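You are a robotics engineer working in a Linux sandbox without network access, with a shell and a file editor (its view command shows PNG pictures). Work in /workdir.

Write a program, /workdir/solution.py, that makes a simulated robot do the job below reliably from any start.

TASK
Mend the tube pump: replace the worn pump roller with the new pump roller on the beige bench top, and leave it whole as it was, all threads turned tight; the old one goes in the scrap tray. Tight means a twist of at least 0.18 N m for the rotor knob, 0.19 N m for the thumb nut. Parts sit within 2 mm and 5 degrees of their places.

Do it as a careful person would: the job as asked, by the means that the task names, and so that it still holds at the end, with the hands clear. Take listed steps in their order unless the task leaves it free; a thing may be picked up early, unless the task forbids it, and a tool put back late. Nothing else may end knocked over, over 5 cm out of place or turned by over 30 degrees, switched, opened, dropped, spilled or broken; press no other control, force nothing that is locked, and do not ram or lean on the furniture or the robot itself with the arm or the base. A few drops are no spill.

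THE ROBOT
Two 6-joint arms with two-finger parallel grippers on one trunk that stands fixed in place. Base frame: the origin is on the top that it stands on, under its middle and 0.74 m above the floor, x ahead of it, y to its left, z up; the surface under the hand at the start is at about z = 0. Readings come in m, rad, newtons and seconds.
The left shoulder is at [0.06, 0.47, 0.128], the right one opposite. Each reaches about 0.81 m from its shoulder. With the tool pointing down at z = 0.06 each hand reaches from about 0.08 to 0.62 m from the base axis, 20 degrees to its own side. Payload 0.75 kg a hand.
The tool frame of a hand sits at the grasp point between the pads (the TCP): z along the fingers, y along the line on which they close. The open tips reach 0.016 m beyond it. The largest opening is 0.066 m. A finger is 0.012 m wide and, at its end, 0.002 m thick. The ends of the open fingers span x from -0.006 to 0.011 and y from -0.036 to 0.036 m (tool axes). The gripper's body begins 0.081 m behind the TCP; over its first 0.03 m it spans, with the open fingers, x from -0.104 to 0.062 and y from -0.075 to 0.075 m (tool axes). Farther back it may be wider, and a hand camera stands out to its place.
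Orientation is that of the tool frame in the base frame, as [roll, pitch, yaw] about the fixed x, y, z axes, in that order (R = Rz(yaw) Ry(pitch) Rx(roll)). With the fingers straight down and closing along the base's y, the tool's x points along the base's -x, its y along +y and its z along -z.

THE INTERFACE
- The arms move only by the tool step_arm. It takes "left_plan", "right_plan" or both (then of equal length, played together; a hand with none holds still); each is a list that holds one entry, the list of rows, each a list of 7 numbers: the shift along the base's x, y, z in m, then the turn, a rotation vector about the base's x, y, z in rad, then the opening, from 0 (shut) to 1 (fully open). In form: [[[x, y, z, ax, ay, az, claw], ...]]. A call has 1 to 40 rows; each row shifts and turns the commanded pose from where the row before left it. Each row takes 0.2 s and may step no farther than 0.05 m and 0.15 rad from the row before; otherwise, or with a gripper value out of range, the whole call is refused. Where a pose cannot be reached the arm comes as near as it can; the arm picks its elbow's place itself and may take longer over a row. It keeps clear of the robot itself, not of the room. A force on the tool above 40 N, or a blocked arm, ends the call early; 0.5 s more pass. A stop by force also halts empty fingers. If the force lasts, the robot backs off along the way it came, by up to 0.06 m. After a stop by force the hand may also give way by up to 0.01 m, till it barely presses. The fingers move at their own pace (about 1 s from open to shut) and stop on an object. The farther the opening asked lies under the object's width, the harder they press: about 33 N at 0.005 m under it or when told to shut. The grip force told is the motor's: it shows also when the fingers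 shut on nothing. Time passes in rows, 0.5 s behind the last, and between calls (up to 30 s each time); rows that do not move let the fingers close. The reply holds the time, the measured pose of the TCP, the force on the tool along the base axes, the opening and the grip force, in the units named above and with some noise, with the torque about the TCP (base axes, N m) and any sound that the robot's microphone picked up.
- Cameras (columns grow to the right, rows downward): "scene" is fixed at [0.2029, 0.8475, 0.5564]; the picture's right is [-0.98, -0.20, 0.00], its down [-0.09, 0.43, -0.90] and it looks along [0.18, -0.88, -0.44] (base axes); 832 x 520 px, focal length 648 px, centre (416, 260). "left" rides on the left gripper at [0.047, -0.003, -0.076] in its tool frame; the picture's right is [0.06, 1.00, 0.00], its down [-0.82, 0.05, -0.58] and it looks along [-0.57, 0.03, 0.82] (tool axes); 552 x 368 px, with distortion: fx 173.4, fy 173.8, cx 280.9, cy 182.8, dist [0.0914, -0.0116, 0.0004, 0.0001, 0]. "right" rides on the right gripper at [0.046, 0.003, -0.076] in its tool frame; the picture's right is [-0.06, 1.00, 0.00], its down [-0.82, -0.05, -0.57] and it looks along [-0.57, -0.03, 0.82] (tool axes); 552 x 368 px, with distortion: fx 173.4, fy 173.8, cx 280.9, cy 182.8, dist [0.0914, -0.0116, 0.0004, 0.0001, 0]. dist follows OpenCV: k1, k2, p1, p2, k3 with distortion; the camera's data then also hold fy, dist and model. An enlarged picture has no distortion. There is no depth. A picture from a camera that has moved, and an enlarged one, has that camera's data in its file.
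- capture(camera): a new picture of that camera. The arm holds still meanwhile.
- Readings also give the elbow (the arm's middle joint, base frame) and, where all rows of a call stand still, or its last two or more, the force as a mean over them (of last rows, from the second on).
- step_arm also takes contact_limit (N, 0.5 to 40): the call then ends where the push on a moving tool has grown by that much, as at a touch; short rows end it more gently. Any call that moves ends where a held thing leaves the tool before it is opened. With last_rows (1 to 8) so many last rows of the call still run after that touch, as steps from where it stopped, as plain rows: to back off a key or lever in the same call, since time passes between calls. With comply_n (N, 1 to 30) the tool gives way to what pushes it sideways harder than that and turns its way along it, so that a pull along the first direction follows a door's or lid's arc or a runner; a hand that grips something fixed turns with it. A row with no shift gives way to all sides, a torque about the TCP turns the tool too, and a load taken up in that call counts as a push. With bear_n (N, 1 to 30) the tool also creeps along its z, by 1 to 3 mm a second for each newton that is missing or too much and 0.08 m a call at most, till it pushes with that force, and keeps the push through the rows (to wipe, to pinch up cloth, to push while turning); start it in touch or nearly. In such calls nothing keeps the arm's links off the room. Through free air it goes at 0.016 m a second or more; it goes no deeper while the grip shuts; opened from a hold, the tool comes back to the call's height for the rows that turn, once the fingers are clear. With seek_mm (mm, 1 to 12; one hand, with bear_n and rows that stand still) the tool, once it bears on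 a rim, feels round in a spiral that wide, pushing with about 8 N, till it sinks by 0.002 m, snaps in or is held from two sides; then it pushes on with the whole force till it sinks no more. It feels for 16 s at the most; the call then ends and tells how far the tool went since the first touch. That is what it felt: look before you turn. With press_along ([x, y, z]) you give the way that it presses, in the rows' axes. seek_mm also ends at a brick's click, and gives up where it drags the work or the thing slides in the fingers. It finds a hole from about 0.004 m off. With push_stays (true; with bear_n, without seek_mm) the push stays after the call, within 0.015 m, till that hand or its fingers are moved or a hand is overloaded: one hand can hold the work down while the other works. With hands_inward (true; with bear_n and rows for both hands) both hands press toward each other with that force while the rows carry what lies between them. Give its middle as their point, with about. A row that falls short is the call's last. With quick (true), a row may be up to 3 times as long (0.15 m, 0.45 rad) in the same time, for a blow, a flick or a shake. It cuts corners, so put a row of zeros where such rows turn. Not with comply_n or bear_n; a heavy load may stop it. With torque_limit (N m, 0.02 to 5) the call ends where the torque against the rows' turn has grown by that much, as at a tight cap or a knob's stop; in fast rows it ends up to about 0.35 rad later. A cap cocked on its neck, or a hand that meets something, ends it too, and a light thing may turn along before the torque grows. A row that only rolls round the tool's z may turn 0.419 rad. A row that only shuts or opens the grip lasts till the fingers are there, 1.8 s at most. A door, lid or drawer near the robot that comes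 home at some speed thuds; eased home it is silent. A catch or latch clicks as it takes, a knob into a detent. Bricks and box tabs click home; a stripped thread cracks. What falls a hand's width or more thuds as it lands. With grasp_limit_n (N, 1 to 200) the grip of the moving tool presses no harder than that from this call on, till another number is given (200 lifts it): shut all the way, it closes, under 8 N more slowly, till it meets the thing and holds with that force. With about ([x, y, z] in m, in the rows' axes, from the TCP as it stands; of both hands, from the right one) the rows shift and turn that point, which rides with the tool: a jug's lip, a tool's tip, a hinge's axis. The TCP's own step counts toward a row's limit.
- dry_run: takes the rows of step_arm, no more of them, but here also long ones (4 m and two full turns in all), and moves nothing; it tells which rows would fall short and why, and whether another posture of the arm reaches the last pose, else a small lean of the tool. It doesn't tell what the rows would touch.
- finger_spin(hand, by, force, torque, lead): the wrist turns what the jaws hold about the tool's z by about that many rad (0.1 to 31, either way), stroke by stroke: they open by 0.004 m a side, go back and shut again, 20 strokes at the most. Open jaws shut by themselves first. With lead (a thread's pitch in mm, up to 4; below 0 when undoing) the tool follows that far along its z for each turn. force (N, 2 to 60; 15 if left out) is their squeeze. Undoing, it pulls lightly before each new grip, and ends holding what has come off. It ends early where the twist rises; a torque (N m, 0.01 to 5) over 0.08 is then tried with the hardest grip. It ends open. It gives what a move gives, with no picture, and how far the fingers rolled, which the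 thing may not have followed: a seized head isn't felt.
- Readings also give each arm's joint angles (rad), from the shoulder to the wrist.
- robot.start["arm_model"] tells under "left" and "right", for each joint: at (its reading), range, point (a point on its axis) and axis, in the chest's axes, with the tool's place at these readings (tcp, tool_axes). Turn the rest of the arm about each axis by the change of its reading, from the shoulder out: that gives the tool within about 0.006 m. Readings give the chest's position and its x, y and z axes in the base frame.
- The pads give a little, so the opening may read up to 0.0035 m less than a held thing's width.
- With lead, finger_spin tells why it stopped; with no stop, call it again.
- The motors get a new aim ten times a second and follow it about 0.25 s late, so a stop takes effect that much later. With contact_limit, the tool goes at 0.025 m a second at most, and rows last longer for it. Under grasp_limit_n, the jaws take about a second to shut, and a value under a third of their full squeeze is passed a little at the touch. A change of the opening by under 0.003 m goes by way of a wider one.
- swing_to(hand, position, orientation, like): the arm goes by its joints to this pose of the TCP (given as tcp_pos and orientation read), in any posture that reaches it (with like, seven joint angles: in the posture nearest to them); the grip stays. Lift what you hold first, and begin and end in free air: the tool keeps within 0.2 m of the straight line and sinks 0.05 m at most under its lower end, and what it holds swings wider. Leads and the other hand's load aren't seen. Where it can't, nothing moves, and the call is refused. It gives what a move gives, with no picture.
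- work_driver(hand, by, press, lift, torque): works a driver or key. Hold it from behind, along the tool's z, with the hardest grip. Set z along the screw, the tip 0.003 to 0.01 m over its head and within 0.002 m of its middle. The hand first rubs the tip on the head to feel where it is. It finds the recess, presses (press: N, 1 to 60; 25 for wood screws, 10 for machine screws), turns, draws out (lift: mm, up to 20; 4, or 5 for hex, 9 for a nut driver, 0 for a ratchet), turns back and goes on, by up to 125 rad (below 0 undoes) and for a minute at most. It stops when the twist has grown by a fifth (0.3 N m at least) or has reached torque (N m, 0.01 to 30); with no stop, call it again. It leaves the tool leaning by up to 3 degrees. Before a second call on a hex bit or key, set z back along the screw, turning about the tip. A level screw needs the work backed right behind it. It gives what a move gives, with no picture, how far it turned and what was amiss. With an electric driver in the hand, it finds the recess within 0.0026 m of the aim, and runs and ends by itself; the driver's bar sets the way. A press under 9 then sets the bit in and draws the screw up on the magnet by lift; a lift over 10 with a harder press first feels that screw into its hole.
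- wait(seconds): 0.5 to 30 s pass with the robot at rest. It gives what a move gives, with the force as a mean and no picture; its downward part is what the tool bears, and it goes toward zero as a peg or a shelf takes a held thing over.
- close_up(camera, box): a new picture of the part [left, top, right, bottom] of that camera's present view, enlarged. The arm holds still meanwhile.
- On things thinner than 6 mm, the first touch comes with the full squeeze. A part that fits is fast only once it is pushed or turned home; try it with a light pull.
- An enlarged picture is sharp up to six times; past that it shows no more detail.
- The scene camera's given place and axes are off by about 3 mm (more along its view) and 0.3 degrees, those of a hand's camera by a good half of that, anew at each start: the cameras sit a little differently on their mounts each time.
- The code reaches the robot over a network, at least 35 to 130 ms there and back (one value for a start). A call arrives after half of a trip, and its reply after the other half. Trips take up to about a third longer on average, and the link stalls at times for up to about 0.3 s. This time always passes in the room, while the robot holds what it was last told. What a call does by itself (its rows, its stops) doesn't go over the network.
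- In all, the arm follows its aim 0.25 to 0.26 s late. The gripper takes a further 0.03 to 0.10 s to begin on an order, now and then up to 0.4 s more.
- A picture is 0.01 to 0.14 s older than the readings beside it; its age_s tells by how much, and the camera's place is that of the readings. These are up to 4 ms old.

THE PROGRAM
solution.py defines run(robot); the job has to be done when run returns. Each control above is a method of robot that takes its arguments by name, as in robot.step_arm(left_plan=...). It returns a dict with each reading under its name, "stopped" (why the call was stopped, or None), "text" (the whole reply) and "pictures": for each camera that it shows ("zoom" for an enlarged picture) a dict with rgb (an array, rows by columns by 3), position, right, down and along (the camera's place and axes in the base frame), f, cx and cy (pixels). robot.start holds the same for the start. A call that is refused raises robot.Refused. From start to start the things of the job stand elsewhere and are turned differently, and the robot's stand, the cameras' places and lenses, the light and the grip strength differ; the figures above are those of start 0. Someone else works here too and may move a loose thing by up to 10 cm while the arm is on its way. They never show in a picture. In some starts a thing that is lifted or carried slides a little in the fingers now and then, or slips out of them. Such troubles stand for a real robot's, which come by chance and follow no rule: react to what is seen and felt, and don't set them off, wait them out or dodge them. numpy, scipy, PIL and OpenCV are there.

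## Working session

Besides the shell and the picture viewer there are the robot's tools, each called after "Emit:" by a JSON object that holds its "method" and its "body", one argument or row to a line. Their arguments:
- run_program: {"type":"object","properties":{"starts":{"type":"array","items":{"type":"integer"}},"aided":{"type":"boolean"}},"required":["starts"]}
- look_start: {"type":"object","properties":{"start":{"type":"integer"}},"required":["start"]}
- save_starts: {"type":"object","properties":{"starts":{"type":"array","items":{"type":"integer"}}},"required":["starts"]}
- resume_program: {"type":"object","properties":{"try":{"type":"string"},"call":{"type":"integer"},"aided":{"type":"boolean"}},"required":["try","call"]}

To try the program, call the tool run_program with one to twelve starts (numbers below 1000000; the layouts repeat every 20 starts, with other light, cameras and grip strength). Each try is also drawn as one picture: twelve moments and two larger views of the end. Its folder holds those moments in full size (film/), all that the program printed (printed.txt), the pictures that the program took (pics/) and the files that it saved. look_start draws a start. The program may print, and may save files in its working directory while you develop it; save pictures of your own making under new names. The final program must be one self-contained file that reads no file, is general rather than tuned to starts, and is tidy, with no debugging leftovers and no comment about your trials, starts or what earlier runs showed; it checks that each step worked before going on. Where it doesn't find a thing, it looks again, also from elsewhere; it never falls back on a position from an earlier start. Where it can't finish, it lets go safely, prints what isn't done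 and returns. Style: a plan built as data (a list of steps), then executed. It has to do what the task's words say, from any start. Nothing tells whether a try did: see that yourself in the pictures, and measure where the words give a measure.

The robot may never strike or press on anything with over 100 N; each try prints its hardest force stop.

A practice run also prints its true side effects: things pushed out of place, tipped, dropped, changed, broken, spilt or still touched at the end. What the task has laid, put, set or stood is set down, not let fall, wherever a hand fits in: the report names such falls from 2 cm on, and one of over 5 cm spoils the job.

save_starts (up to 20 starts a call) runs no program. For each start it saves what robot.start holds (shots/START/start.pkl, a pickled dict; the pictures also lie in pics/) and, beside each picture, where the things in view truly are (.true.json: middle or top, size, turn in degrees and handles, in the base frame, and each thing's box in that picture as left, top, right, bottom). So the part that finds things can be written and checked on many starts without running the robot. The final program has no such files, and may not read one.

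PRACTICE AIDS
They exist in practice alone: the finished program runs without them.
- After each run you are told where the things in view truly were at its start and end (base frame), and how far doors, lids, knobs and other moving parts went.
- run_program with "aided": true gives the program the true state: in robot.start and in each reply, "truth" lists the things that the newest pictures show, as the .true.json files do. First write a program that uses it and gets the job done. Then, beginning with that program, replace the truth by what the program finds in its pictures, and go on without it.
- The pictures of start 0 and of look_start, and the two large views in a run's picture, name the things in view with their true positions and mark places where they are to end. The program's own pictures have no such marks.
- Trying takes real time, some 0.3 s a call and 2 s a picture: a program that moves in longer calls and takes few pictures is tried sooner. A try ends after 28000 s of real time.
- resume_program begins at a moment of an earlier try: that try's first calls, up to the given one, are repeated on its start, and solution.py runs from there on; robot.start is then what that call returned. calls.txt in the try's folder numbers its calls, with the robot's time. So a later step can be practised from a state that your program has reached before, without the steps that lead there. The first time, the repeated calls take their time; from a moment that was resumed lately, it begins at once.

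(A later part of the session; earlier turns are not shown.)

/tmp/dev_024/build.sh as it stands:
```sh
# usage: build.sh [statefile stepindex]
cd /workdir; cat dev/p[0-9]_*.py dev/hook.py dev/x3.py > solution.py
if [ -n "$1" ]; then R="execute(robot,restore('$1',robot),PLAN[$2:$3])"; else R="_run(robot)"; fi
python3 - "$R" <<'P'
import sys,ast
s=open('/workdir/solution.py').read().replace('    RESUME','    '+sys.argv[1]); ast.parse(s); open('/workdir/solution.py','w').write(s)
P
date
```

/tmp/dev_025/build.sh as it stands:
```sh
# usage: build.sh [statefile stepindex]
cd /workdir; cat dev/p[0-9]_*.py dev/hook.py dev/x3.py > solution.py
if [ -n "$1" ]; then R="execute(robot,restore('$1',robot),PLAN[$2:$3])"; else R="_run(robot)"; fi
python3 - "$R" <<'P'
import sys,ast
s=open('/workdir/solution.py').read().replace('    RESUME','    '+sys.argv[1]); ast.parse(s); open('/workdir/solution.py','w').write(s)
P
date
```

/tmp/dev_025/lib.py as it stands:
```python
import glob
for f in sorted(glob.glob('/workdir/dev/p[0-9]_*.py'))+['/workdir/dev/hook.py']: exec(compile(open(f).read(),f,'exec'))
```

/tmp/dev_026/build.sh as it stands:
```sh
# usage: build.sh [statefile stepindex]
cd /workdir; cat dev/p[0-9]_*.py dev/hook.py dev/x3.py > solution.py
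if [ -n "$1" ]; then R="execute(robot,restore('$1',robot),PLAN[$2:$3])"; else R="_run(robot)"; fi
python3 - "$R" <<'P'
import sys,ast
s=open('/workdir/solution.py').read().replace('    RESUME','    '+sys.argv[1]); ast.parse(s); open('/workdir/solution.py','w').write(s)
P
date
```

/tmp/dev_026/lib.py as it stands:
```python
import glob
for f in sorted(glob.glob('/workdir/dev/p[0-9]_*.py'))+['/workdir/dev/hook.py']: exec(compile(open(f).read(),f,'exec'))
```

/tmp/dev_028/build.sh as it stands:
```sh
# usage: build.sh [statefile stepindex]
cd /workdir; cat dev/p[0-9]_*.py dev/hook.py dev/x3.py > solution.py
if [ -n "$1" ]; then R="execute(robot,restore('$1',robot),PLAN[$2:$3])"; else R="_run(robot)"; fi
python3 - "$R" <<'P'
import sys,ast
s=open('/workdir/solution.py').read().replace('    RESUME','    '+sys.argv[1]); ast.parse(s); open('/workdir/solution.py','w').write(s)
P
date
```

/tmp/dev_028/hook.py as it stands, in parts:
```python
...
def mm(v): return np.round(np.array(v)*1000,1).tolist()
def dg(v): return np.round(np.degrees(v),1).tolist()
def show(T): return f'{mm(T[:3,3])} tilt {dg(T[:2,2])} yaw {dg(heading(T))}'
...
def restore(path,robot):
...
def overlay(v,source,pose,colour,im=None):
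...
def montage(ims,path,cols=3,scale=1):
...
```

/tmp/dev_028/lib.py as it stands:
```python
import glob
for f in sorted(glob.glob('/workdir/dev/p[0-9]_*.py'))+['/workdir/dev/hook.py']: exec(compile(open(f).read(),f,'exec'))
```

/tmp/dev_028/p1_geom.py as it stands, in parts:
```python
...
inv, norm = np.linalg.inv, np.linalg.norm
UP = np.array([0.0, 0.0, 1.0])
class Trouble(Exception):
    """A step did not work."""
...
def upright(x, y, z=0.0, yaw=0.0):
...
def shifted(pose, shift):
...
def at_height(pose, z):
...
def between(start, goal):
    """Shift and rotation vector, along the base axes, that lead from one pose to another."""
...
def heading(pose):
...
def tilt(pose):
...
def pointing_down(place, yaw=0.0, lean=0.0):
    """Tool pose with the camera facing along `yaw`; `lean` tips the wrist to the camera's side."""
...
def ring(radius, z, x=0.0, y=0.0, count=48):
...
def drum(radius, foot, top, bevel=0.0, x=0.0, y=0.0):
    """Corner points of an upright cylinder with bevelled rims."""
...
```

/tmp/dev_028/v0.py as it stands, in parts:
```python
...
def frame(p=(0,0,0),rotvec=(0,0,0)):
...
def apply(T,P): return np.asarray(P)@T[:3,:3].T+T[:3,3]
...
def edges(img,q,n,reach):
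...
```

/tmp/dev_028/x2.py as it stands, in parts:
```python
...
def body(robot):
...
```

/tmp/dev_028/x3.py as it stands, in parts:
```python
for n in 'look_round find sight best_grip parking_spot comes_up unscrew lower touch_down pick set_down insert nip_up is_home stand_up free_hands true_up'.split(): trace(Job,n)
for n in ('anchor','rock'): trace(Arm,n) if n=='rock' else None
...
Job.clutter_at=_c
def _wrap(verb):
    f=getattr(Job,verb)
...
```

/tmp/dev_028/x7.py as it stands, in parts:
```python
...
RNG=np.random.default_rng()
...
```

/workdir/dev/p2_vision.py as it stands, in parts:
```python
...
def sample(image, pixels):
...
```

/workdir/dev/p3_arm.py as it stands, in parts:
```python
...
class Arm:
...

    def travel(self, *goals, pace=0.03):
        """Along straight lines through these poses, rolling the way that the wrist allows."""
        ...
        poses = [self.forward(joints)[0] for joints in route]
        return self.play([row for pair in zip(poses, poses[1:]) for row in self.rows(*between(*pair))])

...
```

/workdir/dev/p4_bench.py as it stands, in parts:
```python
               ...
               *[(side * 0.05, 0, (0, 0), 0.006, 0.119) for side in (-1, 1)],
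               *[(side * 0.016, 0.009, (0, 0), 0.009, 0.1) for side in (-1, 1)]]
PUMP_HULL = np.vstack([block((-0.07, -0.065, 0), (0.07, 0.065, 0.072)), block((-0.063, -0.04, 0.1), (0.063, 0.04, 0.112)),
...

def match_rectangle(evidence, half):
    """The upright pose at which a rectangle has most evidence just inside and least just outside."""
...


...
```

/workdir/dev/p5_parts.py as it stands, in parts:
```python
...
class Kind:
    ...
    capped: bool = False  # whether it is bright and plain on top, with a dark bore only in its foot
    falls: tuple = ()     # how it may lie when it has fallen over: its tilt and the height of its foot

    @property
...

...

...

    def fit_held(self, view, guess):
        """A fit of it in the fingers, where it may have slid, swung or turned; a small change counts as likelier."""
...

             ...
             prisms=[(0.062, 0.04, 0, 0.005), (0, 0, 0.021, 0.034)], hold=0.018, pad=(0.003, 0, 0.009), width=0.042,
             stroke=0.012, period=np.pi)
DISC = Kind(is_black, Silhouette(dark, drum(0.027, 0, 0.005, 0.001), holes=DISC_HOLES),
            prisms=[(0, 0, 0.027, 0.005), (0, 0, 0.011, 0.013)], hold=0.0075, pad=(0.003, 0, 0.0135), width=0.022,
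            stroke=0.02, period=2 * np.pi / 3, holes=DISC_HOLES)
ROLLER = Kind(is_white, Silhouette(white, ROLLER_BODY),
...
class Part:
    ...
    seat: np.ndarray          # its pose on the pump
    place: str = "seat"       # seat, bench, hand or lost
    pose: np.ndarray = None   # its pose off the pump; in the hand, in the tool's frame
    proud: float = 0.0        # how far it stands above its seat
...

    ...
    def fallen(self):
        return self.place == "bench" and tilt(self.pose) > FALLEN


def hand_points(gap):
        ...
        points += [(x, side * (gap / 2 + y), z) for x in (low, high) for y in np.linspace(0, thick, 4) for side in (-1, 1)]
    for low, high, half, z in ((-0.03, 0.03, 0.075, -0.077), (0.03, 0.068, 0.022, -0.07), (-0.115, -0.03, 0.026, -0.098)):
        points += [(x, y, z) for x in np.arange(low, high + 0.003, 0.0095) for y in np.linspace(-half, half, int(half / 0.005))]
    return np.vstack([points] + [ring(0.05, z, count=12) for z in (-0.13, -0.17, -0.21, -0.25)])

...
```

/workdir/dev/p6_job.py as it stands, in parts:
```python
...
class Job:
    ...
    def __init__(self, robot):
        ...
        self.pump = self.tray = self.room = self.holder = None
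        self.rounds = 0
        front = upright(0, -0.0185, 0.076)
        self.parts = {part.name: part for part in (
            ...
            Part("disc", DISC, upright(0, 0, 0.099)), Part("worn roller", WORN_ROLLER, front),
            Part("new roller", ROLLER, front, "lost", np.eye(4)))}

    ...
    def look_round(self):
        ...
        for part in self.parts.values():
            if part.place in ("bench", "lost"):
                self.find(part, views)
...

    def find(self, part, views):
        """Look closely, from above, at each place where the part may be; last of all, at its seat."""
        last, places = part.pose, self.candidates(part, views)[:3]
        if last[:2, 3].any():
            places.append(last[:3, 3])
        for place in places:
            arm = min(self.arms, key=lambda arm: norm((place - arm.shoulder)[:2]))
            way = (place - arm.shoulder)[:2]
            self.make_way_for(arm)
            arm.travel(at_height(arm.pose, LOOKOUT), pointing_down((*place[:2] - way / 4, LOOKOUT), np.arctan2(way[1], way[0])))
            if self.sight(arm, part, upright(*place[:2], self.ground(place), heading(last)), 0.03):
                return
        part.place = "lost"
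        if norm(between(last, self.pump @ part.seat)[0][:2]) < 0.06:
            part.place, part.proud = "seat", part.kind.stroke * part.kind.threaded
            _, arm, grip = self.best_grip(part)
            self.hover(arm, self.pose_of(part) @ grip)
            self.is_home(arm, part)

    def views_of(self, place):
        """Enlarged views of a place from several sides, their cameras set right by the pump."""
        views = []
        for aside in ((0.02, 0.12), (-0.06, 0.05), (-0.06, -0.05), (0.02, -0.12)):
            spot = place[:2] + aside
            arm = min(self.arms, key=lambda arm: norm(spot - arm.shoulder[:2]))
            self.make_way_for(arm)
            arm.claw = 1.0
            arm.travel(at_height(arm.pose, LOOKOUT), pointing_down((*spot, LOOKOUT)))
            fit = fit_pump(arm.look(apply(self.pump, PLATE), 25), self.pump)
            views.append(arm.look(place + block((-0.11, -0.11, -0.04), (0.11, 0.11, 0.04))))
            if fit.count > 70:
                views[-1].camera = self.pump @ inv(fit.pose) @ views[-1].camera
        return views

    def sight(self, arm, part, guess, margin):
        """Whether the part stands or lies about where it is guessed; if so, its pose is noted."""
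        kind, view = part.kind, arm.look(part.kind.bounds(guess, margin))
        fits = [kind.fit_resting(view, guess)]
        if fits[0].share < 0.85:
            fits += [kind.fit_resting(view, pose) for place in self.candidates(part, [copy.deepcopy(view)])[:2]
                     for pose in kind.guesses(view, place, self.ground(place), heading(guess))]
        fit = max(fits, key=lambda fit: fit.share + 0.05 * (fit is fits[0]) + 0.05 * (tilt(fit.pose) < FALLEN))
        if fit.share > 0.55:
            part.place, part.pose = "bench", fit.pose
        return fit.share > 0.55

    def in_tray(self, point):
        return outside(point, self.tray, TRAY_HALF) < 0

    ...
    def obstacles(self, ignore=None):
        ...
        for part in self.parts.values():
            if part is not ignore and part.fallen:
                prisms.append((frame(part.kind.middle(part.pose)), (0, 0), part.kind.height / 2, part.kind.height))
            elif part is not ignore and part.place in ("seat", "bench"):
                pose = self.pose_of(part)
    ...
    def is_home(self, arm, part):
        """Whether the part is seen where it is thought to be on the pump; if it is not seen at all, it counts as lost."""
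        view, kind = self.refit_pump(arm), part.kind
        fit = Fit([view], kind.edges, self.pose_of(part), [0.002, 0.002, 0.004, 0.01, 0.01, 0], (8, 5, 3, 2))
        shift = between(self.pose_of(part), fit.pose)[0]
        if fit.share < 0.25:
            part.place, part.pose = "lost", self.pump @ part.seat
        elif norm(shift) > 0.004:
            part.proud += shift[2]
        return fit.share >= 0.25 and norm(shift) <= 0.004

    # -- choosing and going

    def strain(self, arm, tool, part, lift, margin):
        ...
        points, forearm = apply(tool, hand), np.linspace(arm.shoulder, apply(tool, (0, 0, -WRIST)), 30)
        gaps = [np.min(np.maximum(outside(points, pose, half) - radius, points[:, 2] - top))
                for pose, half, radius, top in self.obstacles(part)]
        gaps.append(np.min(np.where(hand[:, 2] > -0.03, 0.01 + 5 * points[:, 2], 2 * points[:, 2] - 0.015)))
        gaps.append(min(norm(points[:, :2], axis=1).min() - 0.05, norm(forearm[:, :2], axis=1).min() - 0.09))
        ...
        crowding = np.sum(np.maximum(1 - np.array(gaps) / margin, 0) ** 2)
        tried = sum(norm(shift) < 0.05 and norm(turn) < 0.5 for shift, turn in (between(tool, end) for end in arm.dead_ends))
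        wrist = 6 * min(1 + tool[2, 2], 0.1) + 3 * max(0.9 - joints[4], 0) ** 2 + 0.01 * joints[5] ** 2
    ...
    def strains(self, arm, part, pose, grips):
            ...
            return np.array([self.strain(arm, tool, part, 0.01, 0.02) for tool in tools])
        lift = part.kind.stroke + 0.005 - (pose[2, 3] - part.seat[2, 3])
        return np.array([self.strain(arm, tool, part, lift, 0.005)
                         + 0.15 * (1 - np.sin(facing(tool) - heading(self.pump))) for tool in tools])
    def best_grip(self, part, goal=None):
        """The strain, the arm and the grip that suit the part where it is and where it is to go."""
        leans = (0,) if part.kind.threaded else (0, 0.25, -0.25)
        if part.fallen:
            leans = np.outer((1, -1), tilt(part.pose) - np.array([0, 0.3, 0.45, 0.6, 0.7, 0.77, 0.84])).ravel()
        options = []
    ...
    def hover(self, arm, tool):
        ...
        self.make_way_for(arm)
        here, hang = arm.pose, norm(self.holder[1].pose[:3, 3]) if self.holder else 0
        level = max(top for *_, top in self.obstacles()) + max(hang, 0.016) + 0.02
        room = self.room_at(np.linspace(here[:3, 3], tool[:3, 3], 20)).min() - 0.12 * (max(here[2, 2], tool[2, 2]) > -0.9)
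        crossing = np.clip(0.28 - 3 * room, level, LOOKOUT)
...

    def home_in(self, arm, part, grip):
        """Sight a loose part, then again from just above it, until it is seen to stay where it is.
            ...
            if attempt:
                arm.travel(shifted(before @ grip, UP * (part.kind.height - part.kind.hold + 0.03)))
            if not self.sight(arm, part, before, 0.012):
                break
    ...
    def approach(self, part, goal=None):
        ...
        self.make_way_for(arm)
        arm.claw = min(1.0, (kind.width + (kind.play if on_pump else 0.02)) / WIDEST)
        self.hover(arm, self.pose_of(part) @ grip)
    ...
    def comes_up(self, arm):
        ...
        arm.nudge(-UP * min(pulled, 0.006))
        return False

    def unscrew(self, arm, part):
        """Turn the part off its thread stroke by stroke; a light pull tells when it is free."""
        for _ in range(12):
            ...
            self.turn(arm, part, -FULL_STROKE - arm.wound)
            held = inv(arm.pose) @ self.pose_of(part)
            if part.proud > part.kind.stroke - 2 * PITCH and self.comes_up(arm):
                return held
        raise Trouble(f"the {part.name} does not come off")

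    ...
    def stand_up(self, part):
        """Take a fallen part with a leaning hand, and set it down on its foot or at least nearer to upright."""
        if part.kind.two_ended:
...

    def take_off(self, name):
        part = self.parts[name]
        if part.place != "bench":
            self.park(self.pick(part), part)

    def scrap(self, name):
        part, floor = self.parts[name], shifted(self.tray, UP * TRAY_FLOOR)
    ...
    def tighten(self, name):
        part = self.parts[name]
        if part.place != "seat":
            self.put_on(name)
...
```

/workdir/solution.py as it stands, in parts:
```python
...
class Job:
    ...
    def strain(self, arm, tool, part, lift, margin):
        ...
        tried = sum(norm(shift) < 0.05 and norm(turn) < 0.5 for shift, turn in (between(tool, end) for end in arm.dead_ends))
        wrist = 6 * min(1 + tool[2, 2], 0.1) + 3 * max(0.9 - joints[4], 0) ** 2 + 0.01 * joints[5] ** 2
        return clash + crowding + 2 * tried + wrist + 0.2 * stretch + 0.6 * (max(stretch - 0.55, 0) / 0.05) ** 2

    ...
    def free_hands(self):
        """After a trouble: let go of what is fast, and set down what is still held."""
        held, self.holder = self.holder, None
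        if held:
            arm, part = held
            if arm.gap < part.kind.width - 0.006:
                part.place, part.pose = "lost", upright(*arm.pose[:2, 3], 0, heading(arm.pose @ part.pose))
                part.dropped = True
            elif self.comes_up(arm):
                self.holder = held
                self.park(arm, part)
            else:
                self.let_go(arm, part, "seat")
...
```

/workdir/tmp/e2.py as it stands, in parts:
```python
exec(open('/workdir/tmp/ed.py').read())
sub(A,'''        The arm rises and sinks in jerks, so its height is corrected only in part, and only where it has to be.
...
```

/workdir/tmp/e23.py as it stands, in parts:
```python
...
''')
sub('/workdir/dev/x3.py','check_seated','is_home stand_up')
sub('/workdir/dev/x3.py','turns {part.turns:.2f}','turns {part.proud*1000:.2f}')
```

```bash
cd /workdir; cat >> dev/p2_vision.py <<'E'


# ---------------------------------------------------------------- searching pictures for a thing in any pose

CORNER_WAYS, NORMALS = (ring(1, 0, count=32)[first::2, :2].astype(np.float32) for first in (0, 1))


class Evidence:
    """How much each pixel of a view looks like a thing's outline, for each way that the outline may face."""

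    def __init__(self, view, edges, colour):
        self.view, self.bodies = view, [np.float32(body[::4].T) for body in edges.bodies]
        self.colour = cv2.blur(np.float32(colour(view.rgb)), (5, 5))
        self.pixels = np.dstack(np.meshgrid(np.arange(view.width), np.arange(view.height)))
        beside = [sample(cv2.GaussianBlur(view.rgb, (0, 0), 0.8), self.pixels + 2 * normal) for normal in NORMALS]
        self.distances = []
        for index in range(len(NORMALS)):
            outer, left, inner, right = (beside[index - turn] for turn in (0, 4, 8, 12))
            edge = (edges.rule(inner, outer) > 14) & (2 * norm(left - right, axis=-1) < norm(inner - outer, axis=-1))
            self.distances.append(cv2.distanceTransform(np.uint8(~edge | (view.hidden > 0)), cv2.DIST_L2, 3))

    def vote(self, points):
        """How far the view shows the thing's colour at each of these points."""
        pixels = self.view.project(points)
        return np.where(self.view.shows(pixels), self.colour[self.view.nearest(pixels)], 0.3)

    def maps(self, blur):
        """The worth of an outline at each pixel: near a fitting edge, in little clutter, with the colour inside."""
        width, maps = blur * self.view.focal, []
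        for normal, distance in zip(NORMALS, self.distances):
            near = np.maximum(1 - distance / width, 0)
            colour = sample(self.colour, self.pixels - normal * (width / 2 + 3))
            maps.append(near - 0.5 * cv2.blur(near, (int(4 * width + 15),) * 2) - 0.3 * (1 - colour))
        return np.where(self.view.shows(self.pixels), maps, 0.1)

    def polygon(self, body, poses):
        """The corners of a convex body's outline in the picture, for each of many poses."""
        local = np.float32(inv(self.view.camera) @ poses)
        points = local[:, :3, :3] @ body + local[:, :3, 3:]
        flat = points[:, :2] / np.maximum(points[:, 2:], 0.005)
        corners = np.take_along_axis(flat, np.argmax(CORNER_WAYS @ flat, axis=2)[:, None], 2).swapaxes(1, 2)
        return corners * self.view.focal + self.view.centre

    def likeness(self, poses, blur):
        """The mean worth of the thing's outline in each of many poses."""
        maps, scores = self.maps(blur), []
        for batch in np.array_split(poses, len(poses) // 1000 + 1):
            polygons, worth, length = [self.polygon(body, batch) for body in self.bodies], 0, 0
            for corners in polygons:
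                sides = np.roll(corners, -1, axis=1) - corners
                pixels = corners + np.linspace(0.1, 0.9, 5)[:, None, None, None] * sides
                weights = np.broadcast_to(norm(sides, axis=-1), pixels.shape[:-1])
                for other in polygons:
                    if other is not corners:
                        weights = weights * np.any(pixels @ CORNER_WAYS.T > np.sum(other * CORNER_WAYS, -1)[:, None], -1)
                worth += np.sum(weights * maps[(np.arange(len(NORMALS)), *self.view.nearest(pixels))], axis=(0, 2))
                length += np.sum(weights, axis=(0, 2))
            scores.append(worth / length)
        return np.concatenate(scores)


def climb(score, places, turns, stride, rng, climbers=200, tries=20):
    """The best (score, place, turn) reached from the likeliest of many starts, by ever finer random steps."""
    best = np.argsort(-score(places, turns, 0.03))[:climbers]
    for spread in np.geomspace(1, 0.15, 10):
        steps = spread * rng.normal(size=(climbers * tries, 6)) * rng.random((climbers * tries, 1))
        steps[::tries] = 0
        starts = np.repeat(best, tries)
        places, turns = places[starts] + stride * steps[:, :3], Rotation.from_rotvec(0.35 * steps[:, 3:]) * turns[starts]
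        scores = score(places, turns, 0.003 + 0.027 * spread)
        best = scores.reshape(climbers, tries).argmax(1) + tries * np.arange(climbers)
    top = int(scores.argmax())
    return scores[top], places[top], turns[top]
E
cat > tmp/e3.py <<'E'
exec(open('/workdir/tmp/ed.py').read())
put(V,'shows','''
    def nearest(self, pixels):
        """Row and column of the pixel nearest to each of these."""
        columns, rows = np.moveaxis(np.clip(pixels + 0.5, 0, (self.width - 1, self.height - 1)).astype(int), -1, 0)
        return rows, columns

    def shows(self, pixels, margin=3):
        u, v = pixels[..., 0], pixels[..., 1]
        inside = (u > margin) & (u < self.width - 1 - margin) & (v > margin) & (v < self.height - 1 - margin)
        return inside & (self.hidden[self.nearest(pixels)] == 0)
''')
sub(P,'''    falls: tuple = ()     # how it may lie when it has fallen over: its tilt and the height of its foot
''','''    falls: tuple = ()     # how it may lie on the bench when it has fallen over: its tilt and the height of its foot
    steepest: float = np.pi   # the tilt up to which it can be taken up
''')
sub(P,'''stroke=0.012, period=np.pi)''','''stroke=0.012, period=np.pi, steepest=1.15)''')
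sub(P,'''period=2 * np.pi / 3, holes=DISC_HOLES)''','''period=2 * np.pi / 3, holes=DISC_HOLES, steepest=1.15)''')
sub(P,'''    def fit_held(self, view, guess):''','''    def search(self, views, points, clearance, rivals, rng, count=30000):
        """The pose, near one of these points and turned anyhow, in which the views show it; None if they don't.

        `clearance` tells how far points lie outside of other things; `rivals` are the middles of those that look alike.
        """
        evidence, skin = [Evidence(view, self.edges, self.colour) for view in views], rng.choice(np.vstack(self.edges.bodies), 16)

        def poses_at(places, turns):
            poses = np.tile(np.eye(4), (len(places), 1, 1))
            poses[:, :3, :3], poses[:, :3, 3] = turns.as_matrix(), places - turns.apply(UP * self.hold)
            return poses

        def score(places, turns, blur):
            poses = poses_at(places, turns)
            sunk = np.clip(-clearance(skin @ poses[:, :3, :3].swapaxes(1, 2) + poses[:, None, :3, 3]) / 0.005 - 1, 0, 1)
            middles = places + turns.apply(UP * (self.height / 2 - self.hold))
            barred = np.any(norm(middles[:, None] - rivals, axis=-1) < 0.014, axis=1) | (poses[:, 2, 2] < np.cos(self.steepest))
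            return np.mean([one.likeness(poses, blur) for one in evidence], axis=0) - sunk.mean(1) - barred

        odds = (np.mean([one.vote(points) for one in evidence], axis=0) + 0.05) ** 4 * (clearance(points) > -0.006)
        angles = rng.uniform((0, np.cos(self.steepest), 0), (2 * np.pi, 1, 2 * np.pi), (count, 3))
        angles[:, 1] = np.arccos(angles[:, 1])
        best, place, turn = climb(score, rng.choice(points, count, p=odds / odds.sum()), Rotation.from_euler("ZYZ", angles),
                                  0.004 + self.radius / 8, rng)
        fit = Fit(views, self.edges, poses_at(place[None], turn)[0], [0.003] * 3 + [0.1] * 3, (6, 4, 3, 2))
        if best < 0.4 or fit.share < 0.5:
            return None
        if self.capped and abs(fit.pose[2, 2]) > 0.9:
            ways = sorted([fit.pose, fit.pose @ frame(UP * 2 * self.hold, (0, np.pi, 0))], key=tilt)
            return ways[int(sum(self.shows_bore(view, ways[0]) for view in views) > 1)]
        return self.turned_to_holes(min(views, key=lambda view: tilt(inv(fit.pose) @ view.camera @ np.diag([1, -1, -1, 1]))), fit.pose)

    def fit_held(self, view, guess):''')
E
python3 tmp/e3.py
cat > tmp/s3.py <<'E'
exec(open('/workdir/dev/lib.py').read())
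import re,sys,time,os
class R: pass
def mkview(d):
    v=View.__new__(View); v.__dict__.update(d); v.rgb=v.rgb.astype(np.float32); return v
_c=climb
def climb(*a,**k):
    r=_c(*a,**k); print('   best',round(r[0],2),end=' '); return r
cases=pickle.load(open('tmp/cases.pkl','rb'))
for ci,(run,k,src,name,truth,vs) in enumerate(cases):
    if str(ci) not in sys.argv[1:] and name not in sys.argv[1:]: continue
    t=min(truth,key=lambda t:norm(t[0][:2]))
    job=restore(f'{run}/state_landed{k}.pkl',R()); part=job.parts[name]; kind=part.kind; views=[mkview(d) for d in vs]
    c=views[0].search[0][:2] if src=='search' else job.pump[:2,3]
    pts=np.stack(np.meshgrid(np.arange(-.12,.12,.004),np.arange(-.12,.12,.004),np.arange(.004,.19,.004)),-1).reshape(-1,3)+(*c,0)
    obs=job.obstacles(part)
    depth=lambda p: np.min([p[...,2]]+[np.maximum(outside(p,pose,half)-radius,p[...,2]-top) for pose,half,radius,top in obs],axis=0)
    rivals=np.reshape([o.kind.middle(job.pose_of(o)) for o in job.parts.values() if o is not part and o.kind.colour is kind.colour and o.place!='lost'],(-1,3))
    t0=time.time(); p=kind.search(views,pts,depth,rivals,np.random.default_rng(0))
    print(ci,run[-3:],src,name,t,'->',p is not None and (mm(apply(inv(job.pump),kind.middle(p))),dg(tilt(p)),dg(heading(inv(job.pump)@p))),f'{time.time()-t0:.0f}s',flush=True)
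E
export OMP_NUM_THREADS=1 OPENBLAS_NUM_THREADS=1; timeout 570 python3 tmp/s3.py 19 21 23 25 28 30 31 33 11 > tmp/o1.txt 2>&1 & timeout 570 python3 tmp/s3.py 35 37 40 43 44 46 47 4 3 > tmp/o2.txt 2>&1; wait; cat tmp/o1.txt tmp/o2.txt
```

```text
   best 0.45 11 208 cal knob ([1.8, -7.3, 128.0], 0, 114) -> ([-0.1, 1.3, 127.4], 22.9, 68.9) 34s
   best 0.66 19 220 search disc ([-2.5, 11.8, 111.0], 54, -4) -> ([-4.0, 16.3, 110.8], 52.8, 122.2) 29s
   best 0.46 21 221 search disc ([0.7, 4.0, 105.0], 0, 0) -> False 28s
   best 0.7 23 221 search worn roller ([-13.3, -31.4, 81.0], 90, 41) -> ([-14.5, -34.9, 81.0], 89.1, -139.7) 27s
   best 0.66 25 222 search worn roller ([34.5, 0.6, 97.0], 0, 6) -> ([32.3, 2.0, 96.8], 1.3, 98.2) 28s
   best 0.64 28 223 search worn roller ([43.4, 19.0, 83.0], 0, -3) -> ([46.9, 25.1, 83.2], 178.5, 139.8) 27s
   best 0.13 30 225 search knob ([282.2, -301.6, 14.0], 90, 200) -> False 36s
   best 0.74 31 225 search knob ([282.2, -301.6, 14.0], 90, 200) -> ([284.0, -301.3, 14.1], 90.9, -159.5) 33s
   best 0.59 33 226 search guard ([-58.5, -2.9, 105.0], 49, -12) -> ([-58.9, -1.2, 104.7], 49.6, -13.5) 28s
   best 0.13 3 202 cal right nut ([-143.8, 6.3, 22.0], 0, -34) -> False 38s
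   best 0.59 4 203 cal right nut ([34.0, 3.8, 134.0], 0, 131) -> ([36.0, 10.6, 133.6], 0.4, 87.8) 40s
   best 0.48 35 229 search guard ([-64.3, -1.9, 105.0], 49, 4) -> ([-58.7, -0.8, 103.8], 49.0, 1.6) 28s
   best 0.72 37 232 search disc ([-63.1, 29.3, 79.0], 0, 31) -> ([-59.0, 34.6, 79.1], 2.9, -93.6) 28s
   best 0.48 40 234 search disc ([1.8, -5.0, 105.0], 0, -1) -> ([-0.6, 0.8, 105.4], 1.2, -2.1) 27s
   best 0.73 43 236 search guard ([46.0, 100.5, 41.0], 47, -2) -> ([48.3, 105.9, 42.2], 47.4, -0.6) 28s
   best 0.45 44 236 search guard ([46.0, 100.5, 41.0], 47, -2) -> False 29s
   best 0.47 46 238 search knob ([-116.2, -102.0, 10.0], 180, -32) -> ([-113.5, -101.3, 11.4], 143.7, -116.1) 34s
   best 0.79 47 238 search knob ([-116.2, -102.0, 10.0], 180, -32) -> ([-114.2, -99.9, 9.9], 142.6, 76.1) 32s
```

```bash
cd /workdir; cat > tmp/s4.py <<'E'
import sys; sys.argv=['']; exec(open('tmp/s3.py').read())
ims=[]
for ci,tl in ((47,np.pi),(46,np.pi),(11,0)):
    run,k,src,name,truth,vs=cases[ci]; job=restore(f'{run}/state_landed{k}.pkl',R()); kind=KNOB; views=[mkview(d) for d in vs]
    c=apply(job.pump,np.array(truth[0][0])/1000); p=frame(c,(0,tl,0))@frame(-UP*.01)
    f=Fit(views,kind.edges,p,[.005]*3+[0]*3,(12,8,4,2)); f2=Fit(views,kind.edges,f.pose,[.003]*3+[.1]*3,(6,4,3,2))
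    E=[Evidence(v,kind.edges,kind.colour) for v in views]
    print(ci,f.share,f2.share,show(f.pose),show(f2.pose),np.array([e.likeness(np.array([f.pose,f2.pose]),.007) for e in E]).round(2).T)
    for v in views:
        im=overlay(v,kind.edges,f.pose,(0,255,0)); u,w=(v.project(c)*2).astype(int); im=np.pad(im,((80,80),(80,80),(0,0))); u=np.clip(u,0,1100); w=np.clip(w,0,740)
        ims.append(cv2.resize(im[w:w+160,u:u+160],None,fx=1.6,fy=1.6))
montage(ims,'tmp/a.png',4,1)
E
python3 tmp/s4.py
```

```text
47 0.7394957983193278 0.7478991596638656 [271.5, 166.2, 20.5] tilt [-0.0, -0.0] yaw -180.0 [271.7, 166.4, 20.6] tilt [-1.0, -0.8] yaw -179.4 [[0.57 0.57 0.85 0.81]
 [0.59 0.59 0.85 0.81]]
46 0.9629629629629629 1.0 [271.7, 167.1, 18.2] tilt [-0.0, 0.0] yaw -180.0 [272.1, 166.6, 17.8] tilt [-1.5, 2.8] yaw -179.4 [[0.1  0.85 0.74 0.1 ]
 [0.1  0.83 0.72 0.1 ]]
11 0.9405940594059405 0.9494949494949495 [277.1, 1.7, 117.5] tilt [0.0, 0.0] yaw -0.0 [276.7, 1.4, 117.5] tilt [2.0, 1.3] yaw -0.4 [[0.1  0.72 0.18 0.61]
 [0.1  0.71 0.18 0.61]]
```

View /workdir/tmp/a.png

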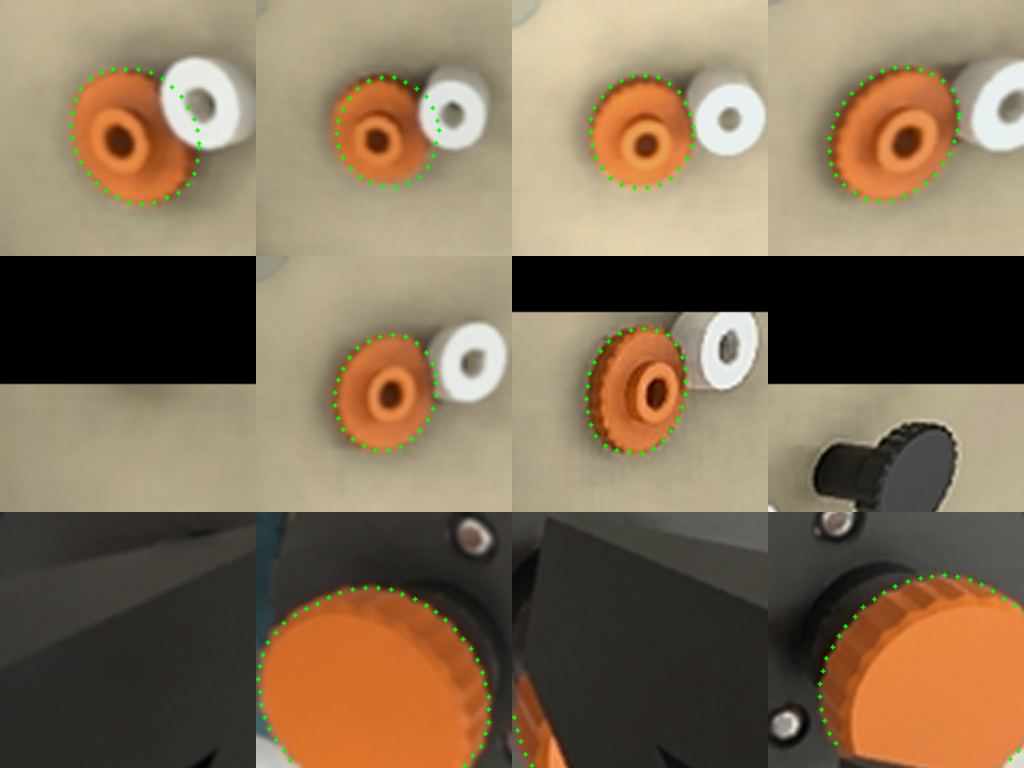

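```bash
cd /workdir; cat > tmp/e4.py <<'E'
exec(open('/workdir/tmp/ed.py').read())
sub(P,'''            return np.mean([one.likeness(poses, blur) for one in evidence], axis=0) - sunk.mean(1) - barred
''','''            straight = 0.12 * self.capped * poses[:, 2, 2] ** 30
            return np.mean([one.likeness(poses, blur) for one in evidence], axis=0) + straight - sunk.mean(1) - barred
''')
sub(P,'if best < 0.4 or fit.share < 0.5:','if best < 0.4 or fit.share < 0.4:')
sub(P,'''        return self.turned_to_holes(min(views, key=lambda view: tilt(inv(fit.pose) @ view.camera @ np.diag([1, -1, -1, 1]))), fit.pose)
''','''        return self.turned_to_holes(max(views, key=lambda view: apply(inv(fit.pose), view.camera[:3, 3])[2]), fit.pose)
''')
sub(P,'''    place: str = "seat"       # seat, bench, hand or lost
''','''    place: str = "seat"       # seat, bench, astray (lying on or against something), hand or lost
''')
sub(P,'''        return self.place == "bench" and tilt(self.pose) > FALLEN
''','''        return self.place in ("bench", "astray") and tilt(self.pose) > FALLEN

    @property
    def untidy(self):
        return self.fallen or self.place == "astray"
''')
sub(P,'''    for low, high, half, z in ((-0.03, 0.03, 0.075, -0.077), (0.03, 0.068, 0.022, -0.07), (-0.115, -0.03, 0.026, -0.098)):
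''','''    for low, high, half, z in ((-0.03, 0.03, 0.075, -0.077), (0.03, 0.068, 0.022, -0.07), (-0.115, -0.03, 0.026, -0.098),
                               (-0.12, -0.1, 0.026, -0.118), (-0.125, -0.1, 0.026, -0.14)):
''')
sub(B,'''               *[(side * 0.016, 0.009, (0, 0), 0.009, 0.1) for side in (-1, 1)]]''','''               *[(side * 0.0315, -0.043, (0.0075, 0.005), 0, 0.089) for side in (-1, 1)]]''')
sub(A,'''                    return False
                raise Trouble''','''                    return False
                if "left the tool" not in reply["stopped"]:
                    self.dead_ends.append(self.pose)
                raise Trouble''')
sub(A,'def travel(self, *goals, pace=0.03):','def travel(self, *goals, pace=0.03, **options):')
sub(A,'for row in self.rows(*between(*pair))])','for row in self.rows(*between(*pair))], **options)')
sub(J,'''        self.rounds = 0
''','''        self.rounds, self.rng = 0, np.random.default_rng(0)
''')
sub(J,'''            Part("new roller", ROLLER, front, "lost", np.eye(4)))}''','''            Part("left roller", ROLLER, upright(-0.016, 0.00925, 0.076)), Part("right roller", ROLLER, upright(0.016, 0.00925, 0.076)),
            Part("new roller", ROLLER, front, "lost", np.eye(4)))}''')
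sub(J,'''            if part.place in ("bench", "lost"):''','''            if part.place != "seat":''')
put(J,'find','''
    def find(self, part, views):
        """Look from above at each place where the part may be, then search round them, and last of all try its seat."""
        last, places = part.pose, self.candidates(part, views)[:3]
        known = [last[:3, 3], self.pump[:3, 3]] * bool(last[:2, 3].any())
        for place in places + known[:1]:
            arm = self.nearest_arm(place)
            way = (place - arm.shoulder)[:2]
            arm.travel(at_height(arm.pose, LOOKOUT), pointing_down((*place[:2] - way / 4, LOOKOUT), np.arctan2(way[1], way[0])))
            if self.sight(arm, part, upright(*place[:2], self.ground(place), heading(last)), 0.03):
                return
        part.place, searched = "lost", []
        for place in known + places[:2]:
            if all(norm((place - other)[:2]) > 0.06 for other in searched):
                searched.append(place)
                if self.search(part, place):
                    return
        if norm(between(last, self.pump @ part.seat)[0][:2]) < 0.06:
            part.place, part.proud = "seat", part.kind.stroke * part.kind.threaded
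            _, arm, grip = self.best_grip(part)
            self.hover(arm, self.pose_of(part) @ grip)
            self.is_home(arm, part)

    def nearest_arm(self, place):
        """The arm nearest to a place, with the other out of its way."""
        arm = min(self.arms, key=lambda arm: norm((place - arm.shoulder)[:2]))
        self.make_way_for(arm)
        return arm
''')
put(J,'views_of','''
    def views_of(self, place):
        """Views of a place from four sides, their cameras set right by the pump where it shows."""
        views = []
        for yaw in (1.3, 0.45, -0.45, -1.3):
            tool = upright(*place[:2], 0, yaw) @ pointing_down((-0.07, 0, LOOKOUT))
            arm = self.nearest_arm(tool[:3, 3])
            arm.travel(at_height(arm.pose, LOOKOUT), tool)
            view = arm.look(apply(upright(*place[:2]), drum(0.115, 0.02, 0.13)), 0)
            fit = fit_pump(view, self.pump)
            if fit.count > 60:
                view.camera = self.pump @ inv(fit.pose) @ view.camera
            views.append(view)
        return views

    def search(self, part, place):
        """Whether the part is found near a place, lying anyhow and on anything; if so, its pose is noted."""
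        kind, steps = part.kind, np.arange(-0.12, 0.12, CELL)
        points = np.stack(np.meshgrid(place[0] + steps, place[1] + steps, np.arange(CELL, 0.19, CELL)), -1).reshape(-1, 3)
        rivals = [other.kind.middle(self.pose_of(other)) for other in self.parts.values()
                  if other is not part and other.place != "lost" and other.kind.colour is kind.colour]
        pose = kind.search(self.views_of(place), points, self.obstacles(part), np.reshape(rivals, (-1, 3)), self.rng)
        if pose is not None:
            part.place, part.pose = "astray", pose
            shift = between(self.pump @ part.seat, pose)[0]
            if kind.threaded and norm(shift[:2]) < 0.004 and shift[2] < kind.stroke + 0.004 and tilt(pose) < 0.2:
                part.place, part.proud = "seat", shift[2]
        return pose is not None
''')
sub(P,'def search(self, views, points, clearance, rivals, rng, count=30000):','def search(self, views, points, obstacles, rivals, rng, count=30000):')
sub(P,'''        `clearance` tells how far points lie outside of other things; `rivals` are the middles of those that look alike.
''','''        It is not sunk into the obstacles, nor where one of its rivals, the parts that look like it, has its middle.
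''')
sub(P,'''            sunk = np.clip(-clearance(skin @ poses[:, :3, :3].swapaxes(1, 2) + poses[:, None, :3, 3]) / 0.005 - 1, 0, 1)
''','''            sunk = np.clip(depth(skin @ poses[:, :3, :3].swapaxes(1, 2) + poses[:, None, :3, 3], obstacles) / 0.005 - 1, 0, 1)
''')
sub(P,'(clearance(points) > -0.006)','(depth(points, obstacles) < 0.006)')
sub(B,'''def match_rectangle(''','''def clearances(points, prisms):
    """Signed distances of points from each of some upright prisms: pose, half sides, radius of the corners, top."""
    return np.array([np.maximum(outside(points, pose, half) - radius, points[..., 2] - top) for pose, half, radius, top in prisms])


def depth(points, prisms):
    """How deep points lie in the bench or in one of the prisms."""
    return -np.minimum(points[..., 2], clearances(points, prisms).min(0))


def match_rectangle(''')
sub(J,'''        gaps = [np.min(np.maximum(outside(points, pose, half) - radius, points[:, 2] - top))
                for pose, half, radius, top in self.obstacles(part)]
''','''        gaps = list(clearances(points, self.obstacles(part)).min(1))
''')
sub(J,'''tried = sum(norm(shift) < 0.05 and''','''tried = sum(norm(shift[:2]) < 0.04 and''')
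sub(J,'''            if part is not ignore and part.fallen:
                prisms.append((frame(part.kind.middle(part.pose)), (0, 0), part.kind.height / 2, part.kind.height))
''','''            if part is not ignore and part.untidy:
                middle, points = part.kind.middle(part.pose), part.kind.bounds(part.pose)
                prisms.append((frame(middle), (0, 0), norm((points - middle)[:, :2], axis=1).max(), points[:, 2].max()))
''')
sub(J,'''        lift = part.kind.stroke + 0.005 - (pose[2, 3] - part.seat[2, 3])
''','''        lift = max(part.kind.stroke + 0.005 - (pose[2, 3] - part.seat[2, 3]), 0.005)
''')
sub(J,'''        leans = (0,) if part.kind.threaded else (0, 0.25, -0.25)
''','''        leans = (0,) if part.kind.threaded and not part.untidy else (0, 0.25, -0.25)
''')
sub(J,'''        here, hang = arm.pose, norm(self.holder[1].pose[:3, 3]) if self.holder else 0
        level = max(top for *_, top in self.obstacles()) + max(hang, 0.016) + 0.02
''','''        here, hang = arm.pose, 0.016
        if self.holder:
            load = self.holder[1].kind.bounds(self.holder[1].pose)
            hang = max(hang, *(-np.min(load @ pose[2, :3]) for pose in (here, tool)))
        level = max(top for *_, top in self.obstacles()) + hang + 0.02
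''')
sub(J,'''                arm.travel(shifted(before @ grip, UP * (part.kind.height - part.kind.hold + 0.03)))
''','''                self.descend(arm, part, before @ grip, part.kind.height - part.kind.hold + 0.03)
''')
sub(J,'''    def home_in(self, arm, part, grip):''','''    def descend(self, arm, part, tool, height, pace=0.03):
        """Go to this height above a grip; where the part is not in its usual place, ready to stop at a touch."""
        arm.travel(shifted(tool, UP * height), pace=pace, **({"contact_limit": 18} if part.untidy else {}))

    def close_in(self, arm, part, grip):
        """Go to just above a stray part, and correct its pose by what is seen of it from there."""
        self.descend(arm, part, part.pose @ grip, part.kind.height - part.kind.hold + 0.03)
        fit = part.kind.fit_resting(arm.look(part.kind.bounds(part.pose, 0.012)), part.pose)
        if fit.share > 0.4 and norm(between(part.pose, fit.pose)[0]) < 0.008:
            part.pose = fit.pose

    def home_in(self, arm, part, grip):''')
sub(J,'''(kind.play if on_pump else 0.02)) / WIDEST)''','''(0.02 if part.place == "bench" else kind.play)) / WIDEST)''')
sub(J,'''            self.refit_pump(arm)
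        else:
            self.home_in(arm, part, grip)
        tool = self.pose_of(part) @ grip
        above = shifted(tool, UP * (kind.height - kind.hold + 0.02 - kind.pad[2]))
        arm.travel(above)
        arm.settle(above, kind.pad, 0.002, 0.005)
        arm.travel(shifted(tool, UP * 0.003), pace=0.01)
''','''            self.refit_pump(arm)
        elif part.place == "astray":
            self.close_in(arm, part, grip)
        else:
            self.home_in(arm, part, grip)
        tool, above = self.pose_of(part) @ grip, kind.height - kind.hold + 0.02 - kind.pad[2]
        self.descend(arm, part, tool, above)
        arm.settle(shifted(tool, UP * above), kind.pad, 0.002, 0.005)
        self.descend(arm, part, tool, 0.003, pace=0.01)
''')
sub(J,'''            held = inv(arm.pose) @ self.pose_of(part)
        part.place, part.pose = "hand",''','''            held = inv(arm.pose) @ self.pose_of(part)
            if part.place == "astray" and not self.comes_up(arm):
                raise Trouble(f"the {part.name} is caught")
        part.place, part.pose = "hand",''')
sub(J,'''        """Take a fallen part with a leaning hand, and set it down on its foot or at least nearer to upright."""''',
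'''        """Take a fallen or stray part, and set it down on the bench on its foot, or at least nearer to upright."""''')
sub(J,'''                if part.fallen:
                    self.stand_up(part)''','''                if part.untidy:
                    self.stand_up(part)''')
put(J,'take_off','''
    def take_off(self, name):
        part = self.parts[name]
        if part.place != "bench":
            self.park(self.pick(part), part)
''')
E
python3 tmp/e4.py; grep -n "hang\b" dev/p6_job.py; sed -n '/def look_round/,/map_bench(bare)/p' dev/p6_job.py | tail -6
```

```text
342:        here, hang = arm.pose, 0.016
345:            hang = max(hang, *(-np.min(load @ pose[2, :3]) for pose in (here, tool)))
346:        level = max(top for *_, top in self.obstacles()) + hang + 0.02
            raise Trouble("the scrap tray was not found")
        bare = np.any([bare_bench(view) for view in views], axis=0)
        for part in self.parts.values():
            if part.place != "seat":
                self.find(part, views)
        self.map_bench(bare)
```

```bash
cd /workdir; cat > tmp/e5.py <<'E'
exec(open('/workdir/tmp/ed.py').read())
sub(J,'''        held, self.holder = self.holder, None
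        if held:
            arm, part = held
            if arm.gap < part.kind.width - 0.006:
                part.place, part.pose = "lost", upright(*arm.pose[:2, 3], 0, heading(arm.pose @ part.pose))
                part.dropped = True
            elif self.comes_up(arm):
                self.holder = held
                self.park(arm, part)
''','''        if self.holder:
            arm, part = self.holder
            if arm.gap < part.kind.width - 0.006:
                self.holder, part.place, part.dropped = None, "lost", True
                part.pose = upright(*arm.pose[:2, 3], 0, heading(arm.pose @ part.pose))
            elif self.comes_up(arm):
                self.park(arm, part)
''')
sub('/workdir/dev/x3.py',"stand_up free_hands true_up'","stand_up free_hands true_up search close_in'")
sub('/workdir/dev/x3.py','''def _wrap(verb):''','''_climb=climb
def climb(*a,**k):
    r=_climb(*a,**k); print('      climb',round(r[0],2),mm(r[1])); return r
_vo=Job.views_of
def _vo2(s,place):
    n=len(VIEWS); vs=_vo(s,place)
    for k,v in enumerate(vs): VIEWS[n+k]['camera']=v.camera; VIEWS[n+k]['search']=(place,s.pump.copy(),[(p.name,p.place,s.pose_of(p)) for p in s.parts.values()])
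    return vs
Job.views_of=_vo2
_se=Job.search
def _se2(s,part,place):
    r=_se(s,part,place); p=s.pose_of(part); print('SEARCHED',part.name,'views',len(VIEWS),r,part.place,mm(apply(inv(s.pump),part.kind.middle(p))),dg(tilt(p))); return r
Job.search=_se2
def _wrap(verb):''')
E
python3 tmp/e5.py
cat > dev/x8.py <<'E'
RANGE=(0.01,.09); MOST=3; TRIES=5
def FIRST(s): return RNG.choice(['right nut','right nut','guard','guard','knob','disc','worn roller','new roller','new roller']).item()
E
sh dev/build.sh; cat dev/x7.py dev/x8.py >> solution.py; python3 -c "
import ast;ast.parse(open('solution.py').read())"; python3 -m pyflakes solution.py 2>/dev/null | head
# offline smoke test of planning functions
cat > tmp/t1.py <<'E'
exec(open('/workdir/dev/lib.py').read())
class R: pass
for run,k,name,mid,tl,yw in (('028_start226',1,'guard',(-.0589,-.0012,.1047),49.6,-13.5),('028_start221',2,'worn roller',(-.0145,-.035,.081),89,-140),('028_start223',2,'worn roller',(.047,.025,.083),0,0),('028_start222',1,'worn roller',(.032,.002,.097),0,0),('028_start232',1,'disc',(-.059,.035,.079),0,0),('027_start203',1,'right nut',(.036,.01,.134),0,0),('027_start213',1,'right nut',(.016,.011,.163),0,0),('027_start205',1,'worn roller',(.012,-.0565,.079),60,13),('028_start234',3,'worn roller',(.0844,-.0294,.009),90,27),('028_start220',2,'disc',(-.004,.016,.111),53,-100),('028_start236',1,'guard',(.048,.106,.042),47,90)):
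    job=restore(f'runs/{run}/state_landed{k}.pkl',R()); part=job.parts[name]; kind=part.kind
    for n,x in(('left roller',-.016),('right roller',.016)): job.parts[n]=Part(n,ROLLER,upright(x,.00925,.076))
    tl=np.radians(tl); yw=np.radians(yw)
    if name=='guard': rot=frame(turn=(0,-tl,0)) if run[-3:]=='226' else frame(turn=(-tl,0,0))
    else: rot=upright(0,0,0,yw)@frame(turn=(0,tl,0))
    part.pose=job.pump@frame(mid)@rot@frame(-UP*kind.height/2); part.place='astray'
    for flip in range(1+kind.two_ended):
        s,arm,grip=job.best_grip(part); tool=part.pose@grip
        print(run,name,round(s,2),arm.side,'hand lean',dg(np.pi-tilt(tool)),'rel',dg(np.pi-tilt(grip)))
        part.pose=part.pose@frame(UP*kind.height,(0,np.pi,0))
E
time python3 tmp/t1.py
```

```text
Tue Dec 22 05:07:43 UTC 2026
028_start226 guard 0.78 left hand lean 49.6 rel 1.5
028_start221 worn roller 5.77 left hand lean 42.3 rel 48.9
028_start221 worn roller 9.34 right hand lean 30.0 rel 91.0
028_start223 worn roller 0.59 right hand lean 14.3 rel 14.3
028_start223 worn roller 5.56 right hand lean 48.1 rel 131.9
028_start222 worn roller 0.18 right hand lean 0.0 rel 0.0
028_start222 worn roller 5.51 left hand lean 44.1 rel 135.9
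028_start232 disc 0.11 left hand lean 0.0 rel 0.0
027_start203 right nut 0.37 left hand lean 14.3 rel 14.3
027_start213 right nut 0.24 left hand lean 0.0 rel 0.0
027_start205 worn roller 3.63 right hand lean 17.2 rel 42.8
027_start205 worn roller 5.22 left hand lean 22.1 rel 102.8
028_start234 worn roller 2.07 right hand lean 48.1 rel 41.9
028_start234 worn roller 15.12 left hand lean 30.0 rel 90.0
028_start220 disc 0.84 left hand lean 57.9 rel 4.9
028_start236 guard 5.93 right hand lean 11.0 rel 47.0
real	3m2.536s
user	2m56.836s
sys	0m5.385s
```

```bash
cd /workdir; cat > tmp/e6.py <<'E'
exec(open('/workdir/tmp/ed.py').read())
sub(J,'''        wrist = 6 * min(1 + tool[2, 2], 0.1) + 3 * max(0.9 - joints[4], 0) ** 2 + 0.01 * joints[5] ** 2
''','''        wrist = 6 * min(1 + tool[2, 2], 0.1) + 8 * tool[2, 1] ** 2 + 3 * max(0.9 - joints[4], 0) ** 2 + 0.01 * joints[5] ** 2
''')
E
python3 tmp/e6.py; sh dev/build.sh; cat dev/x7.py dev/x8.py >> solution.py
```

```text
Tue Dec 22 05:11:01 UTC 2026
```

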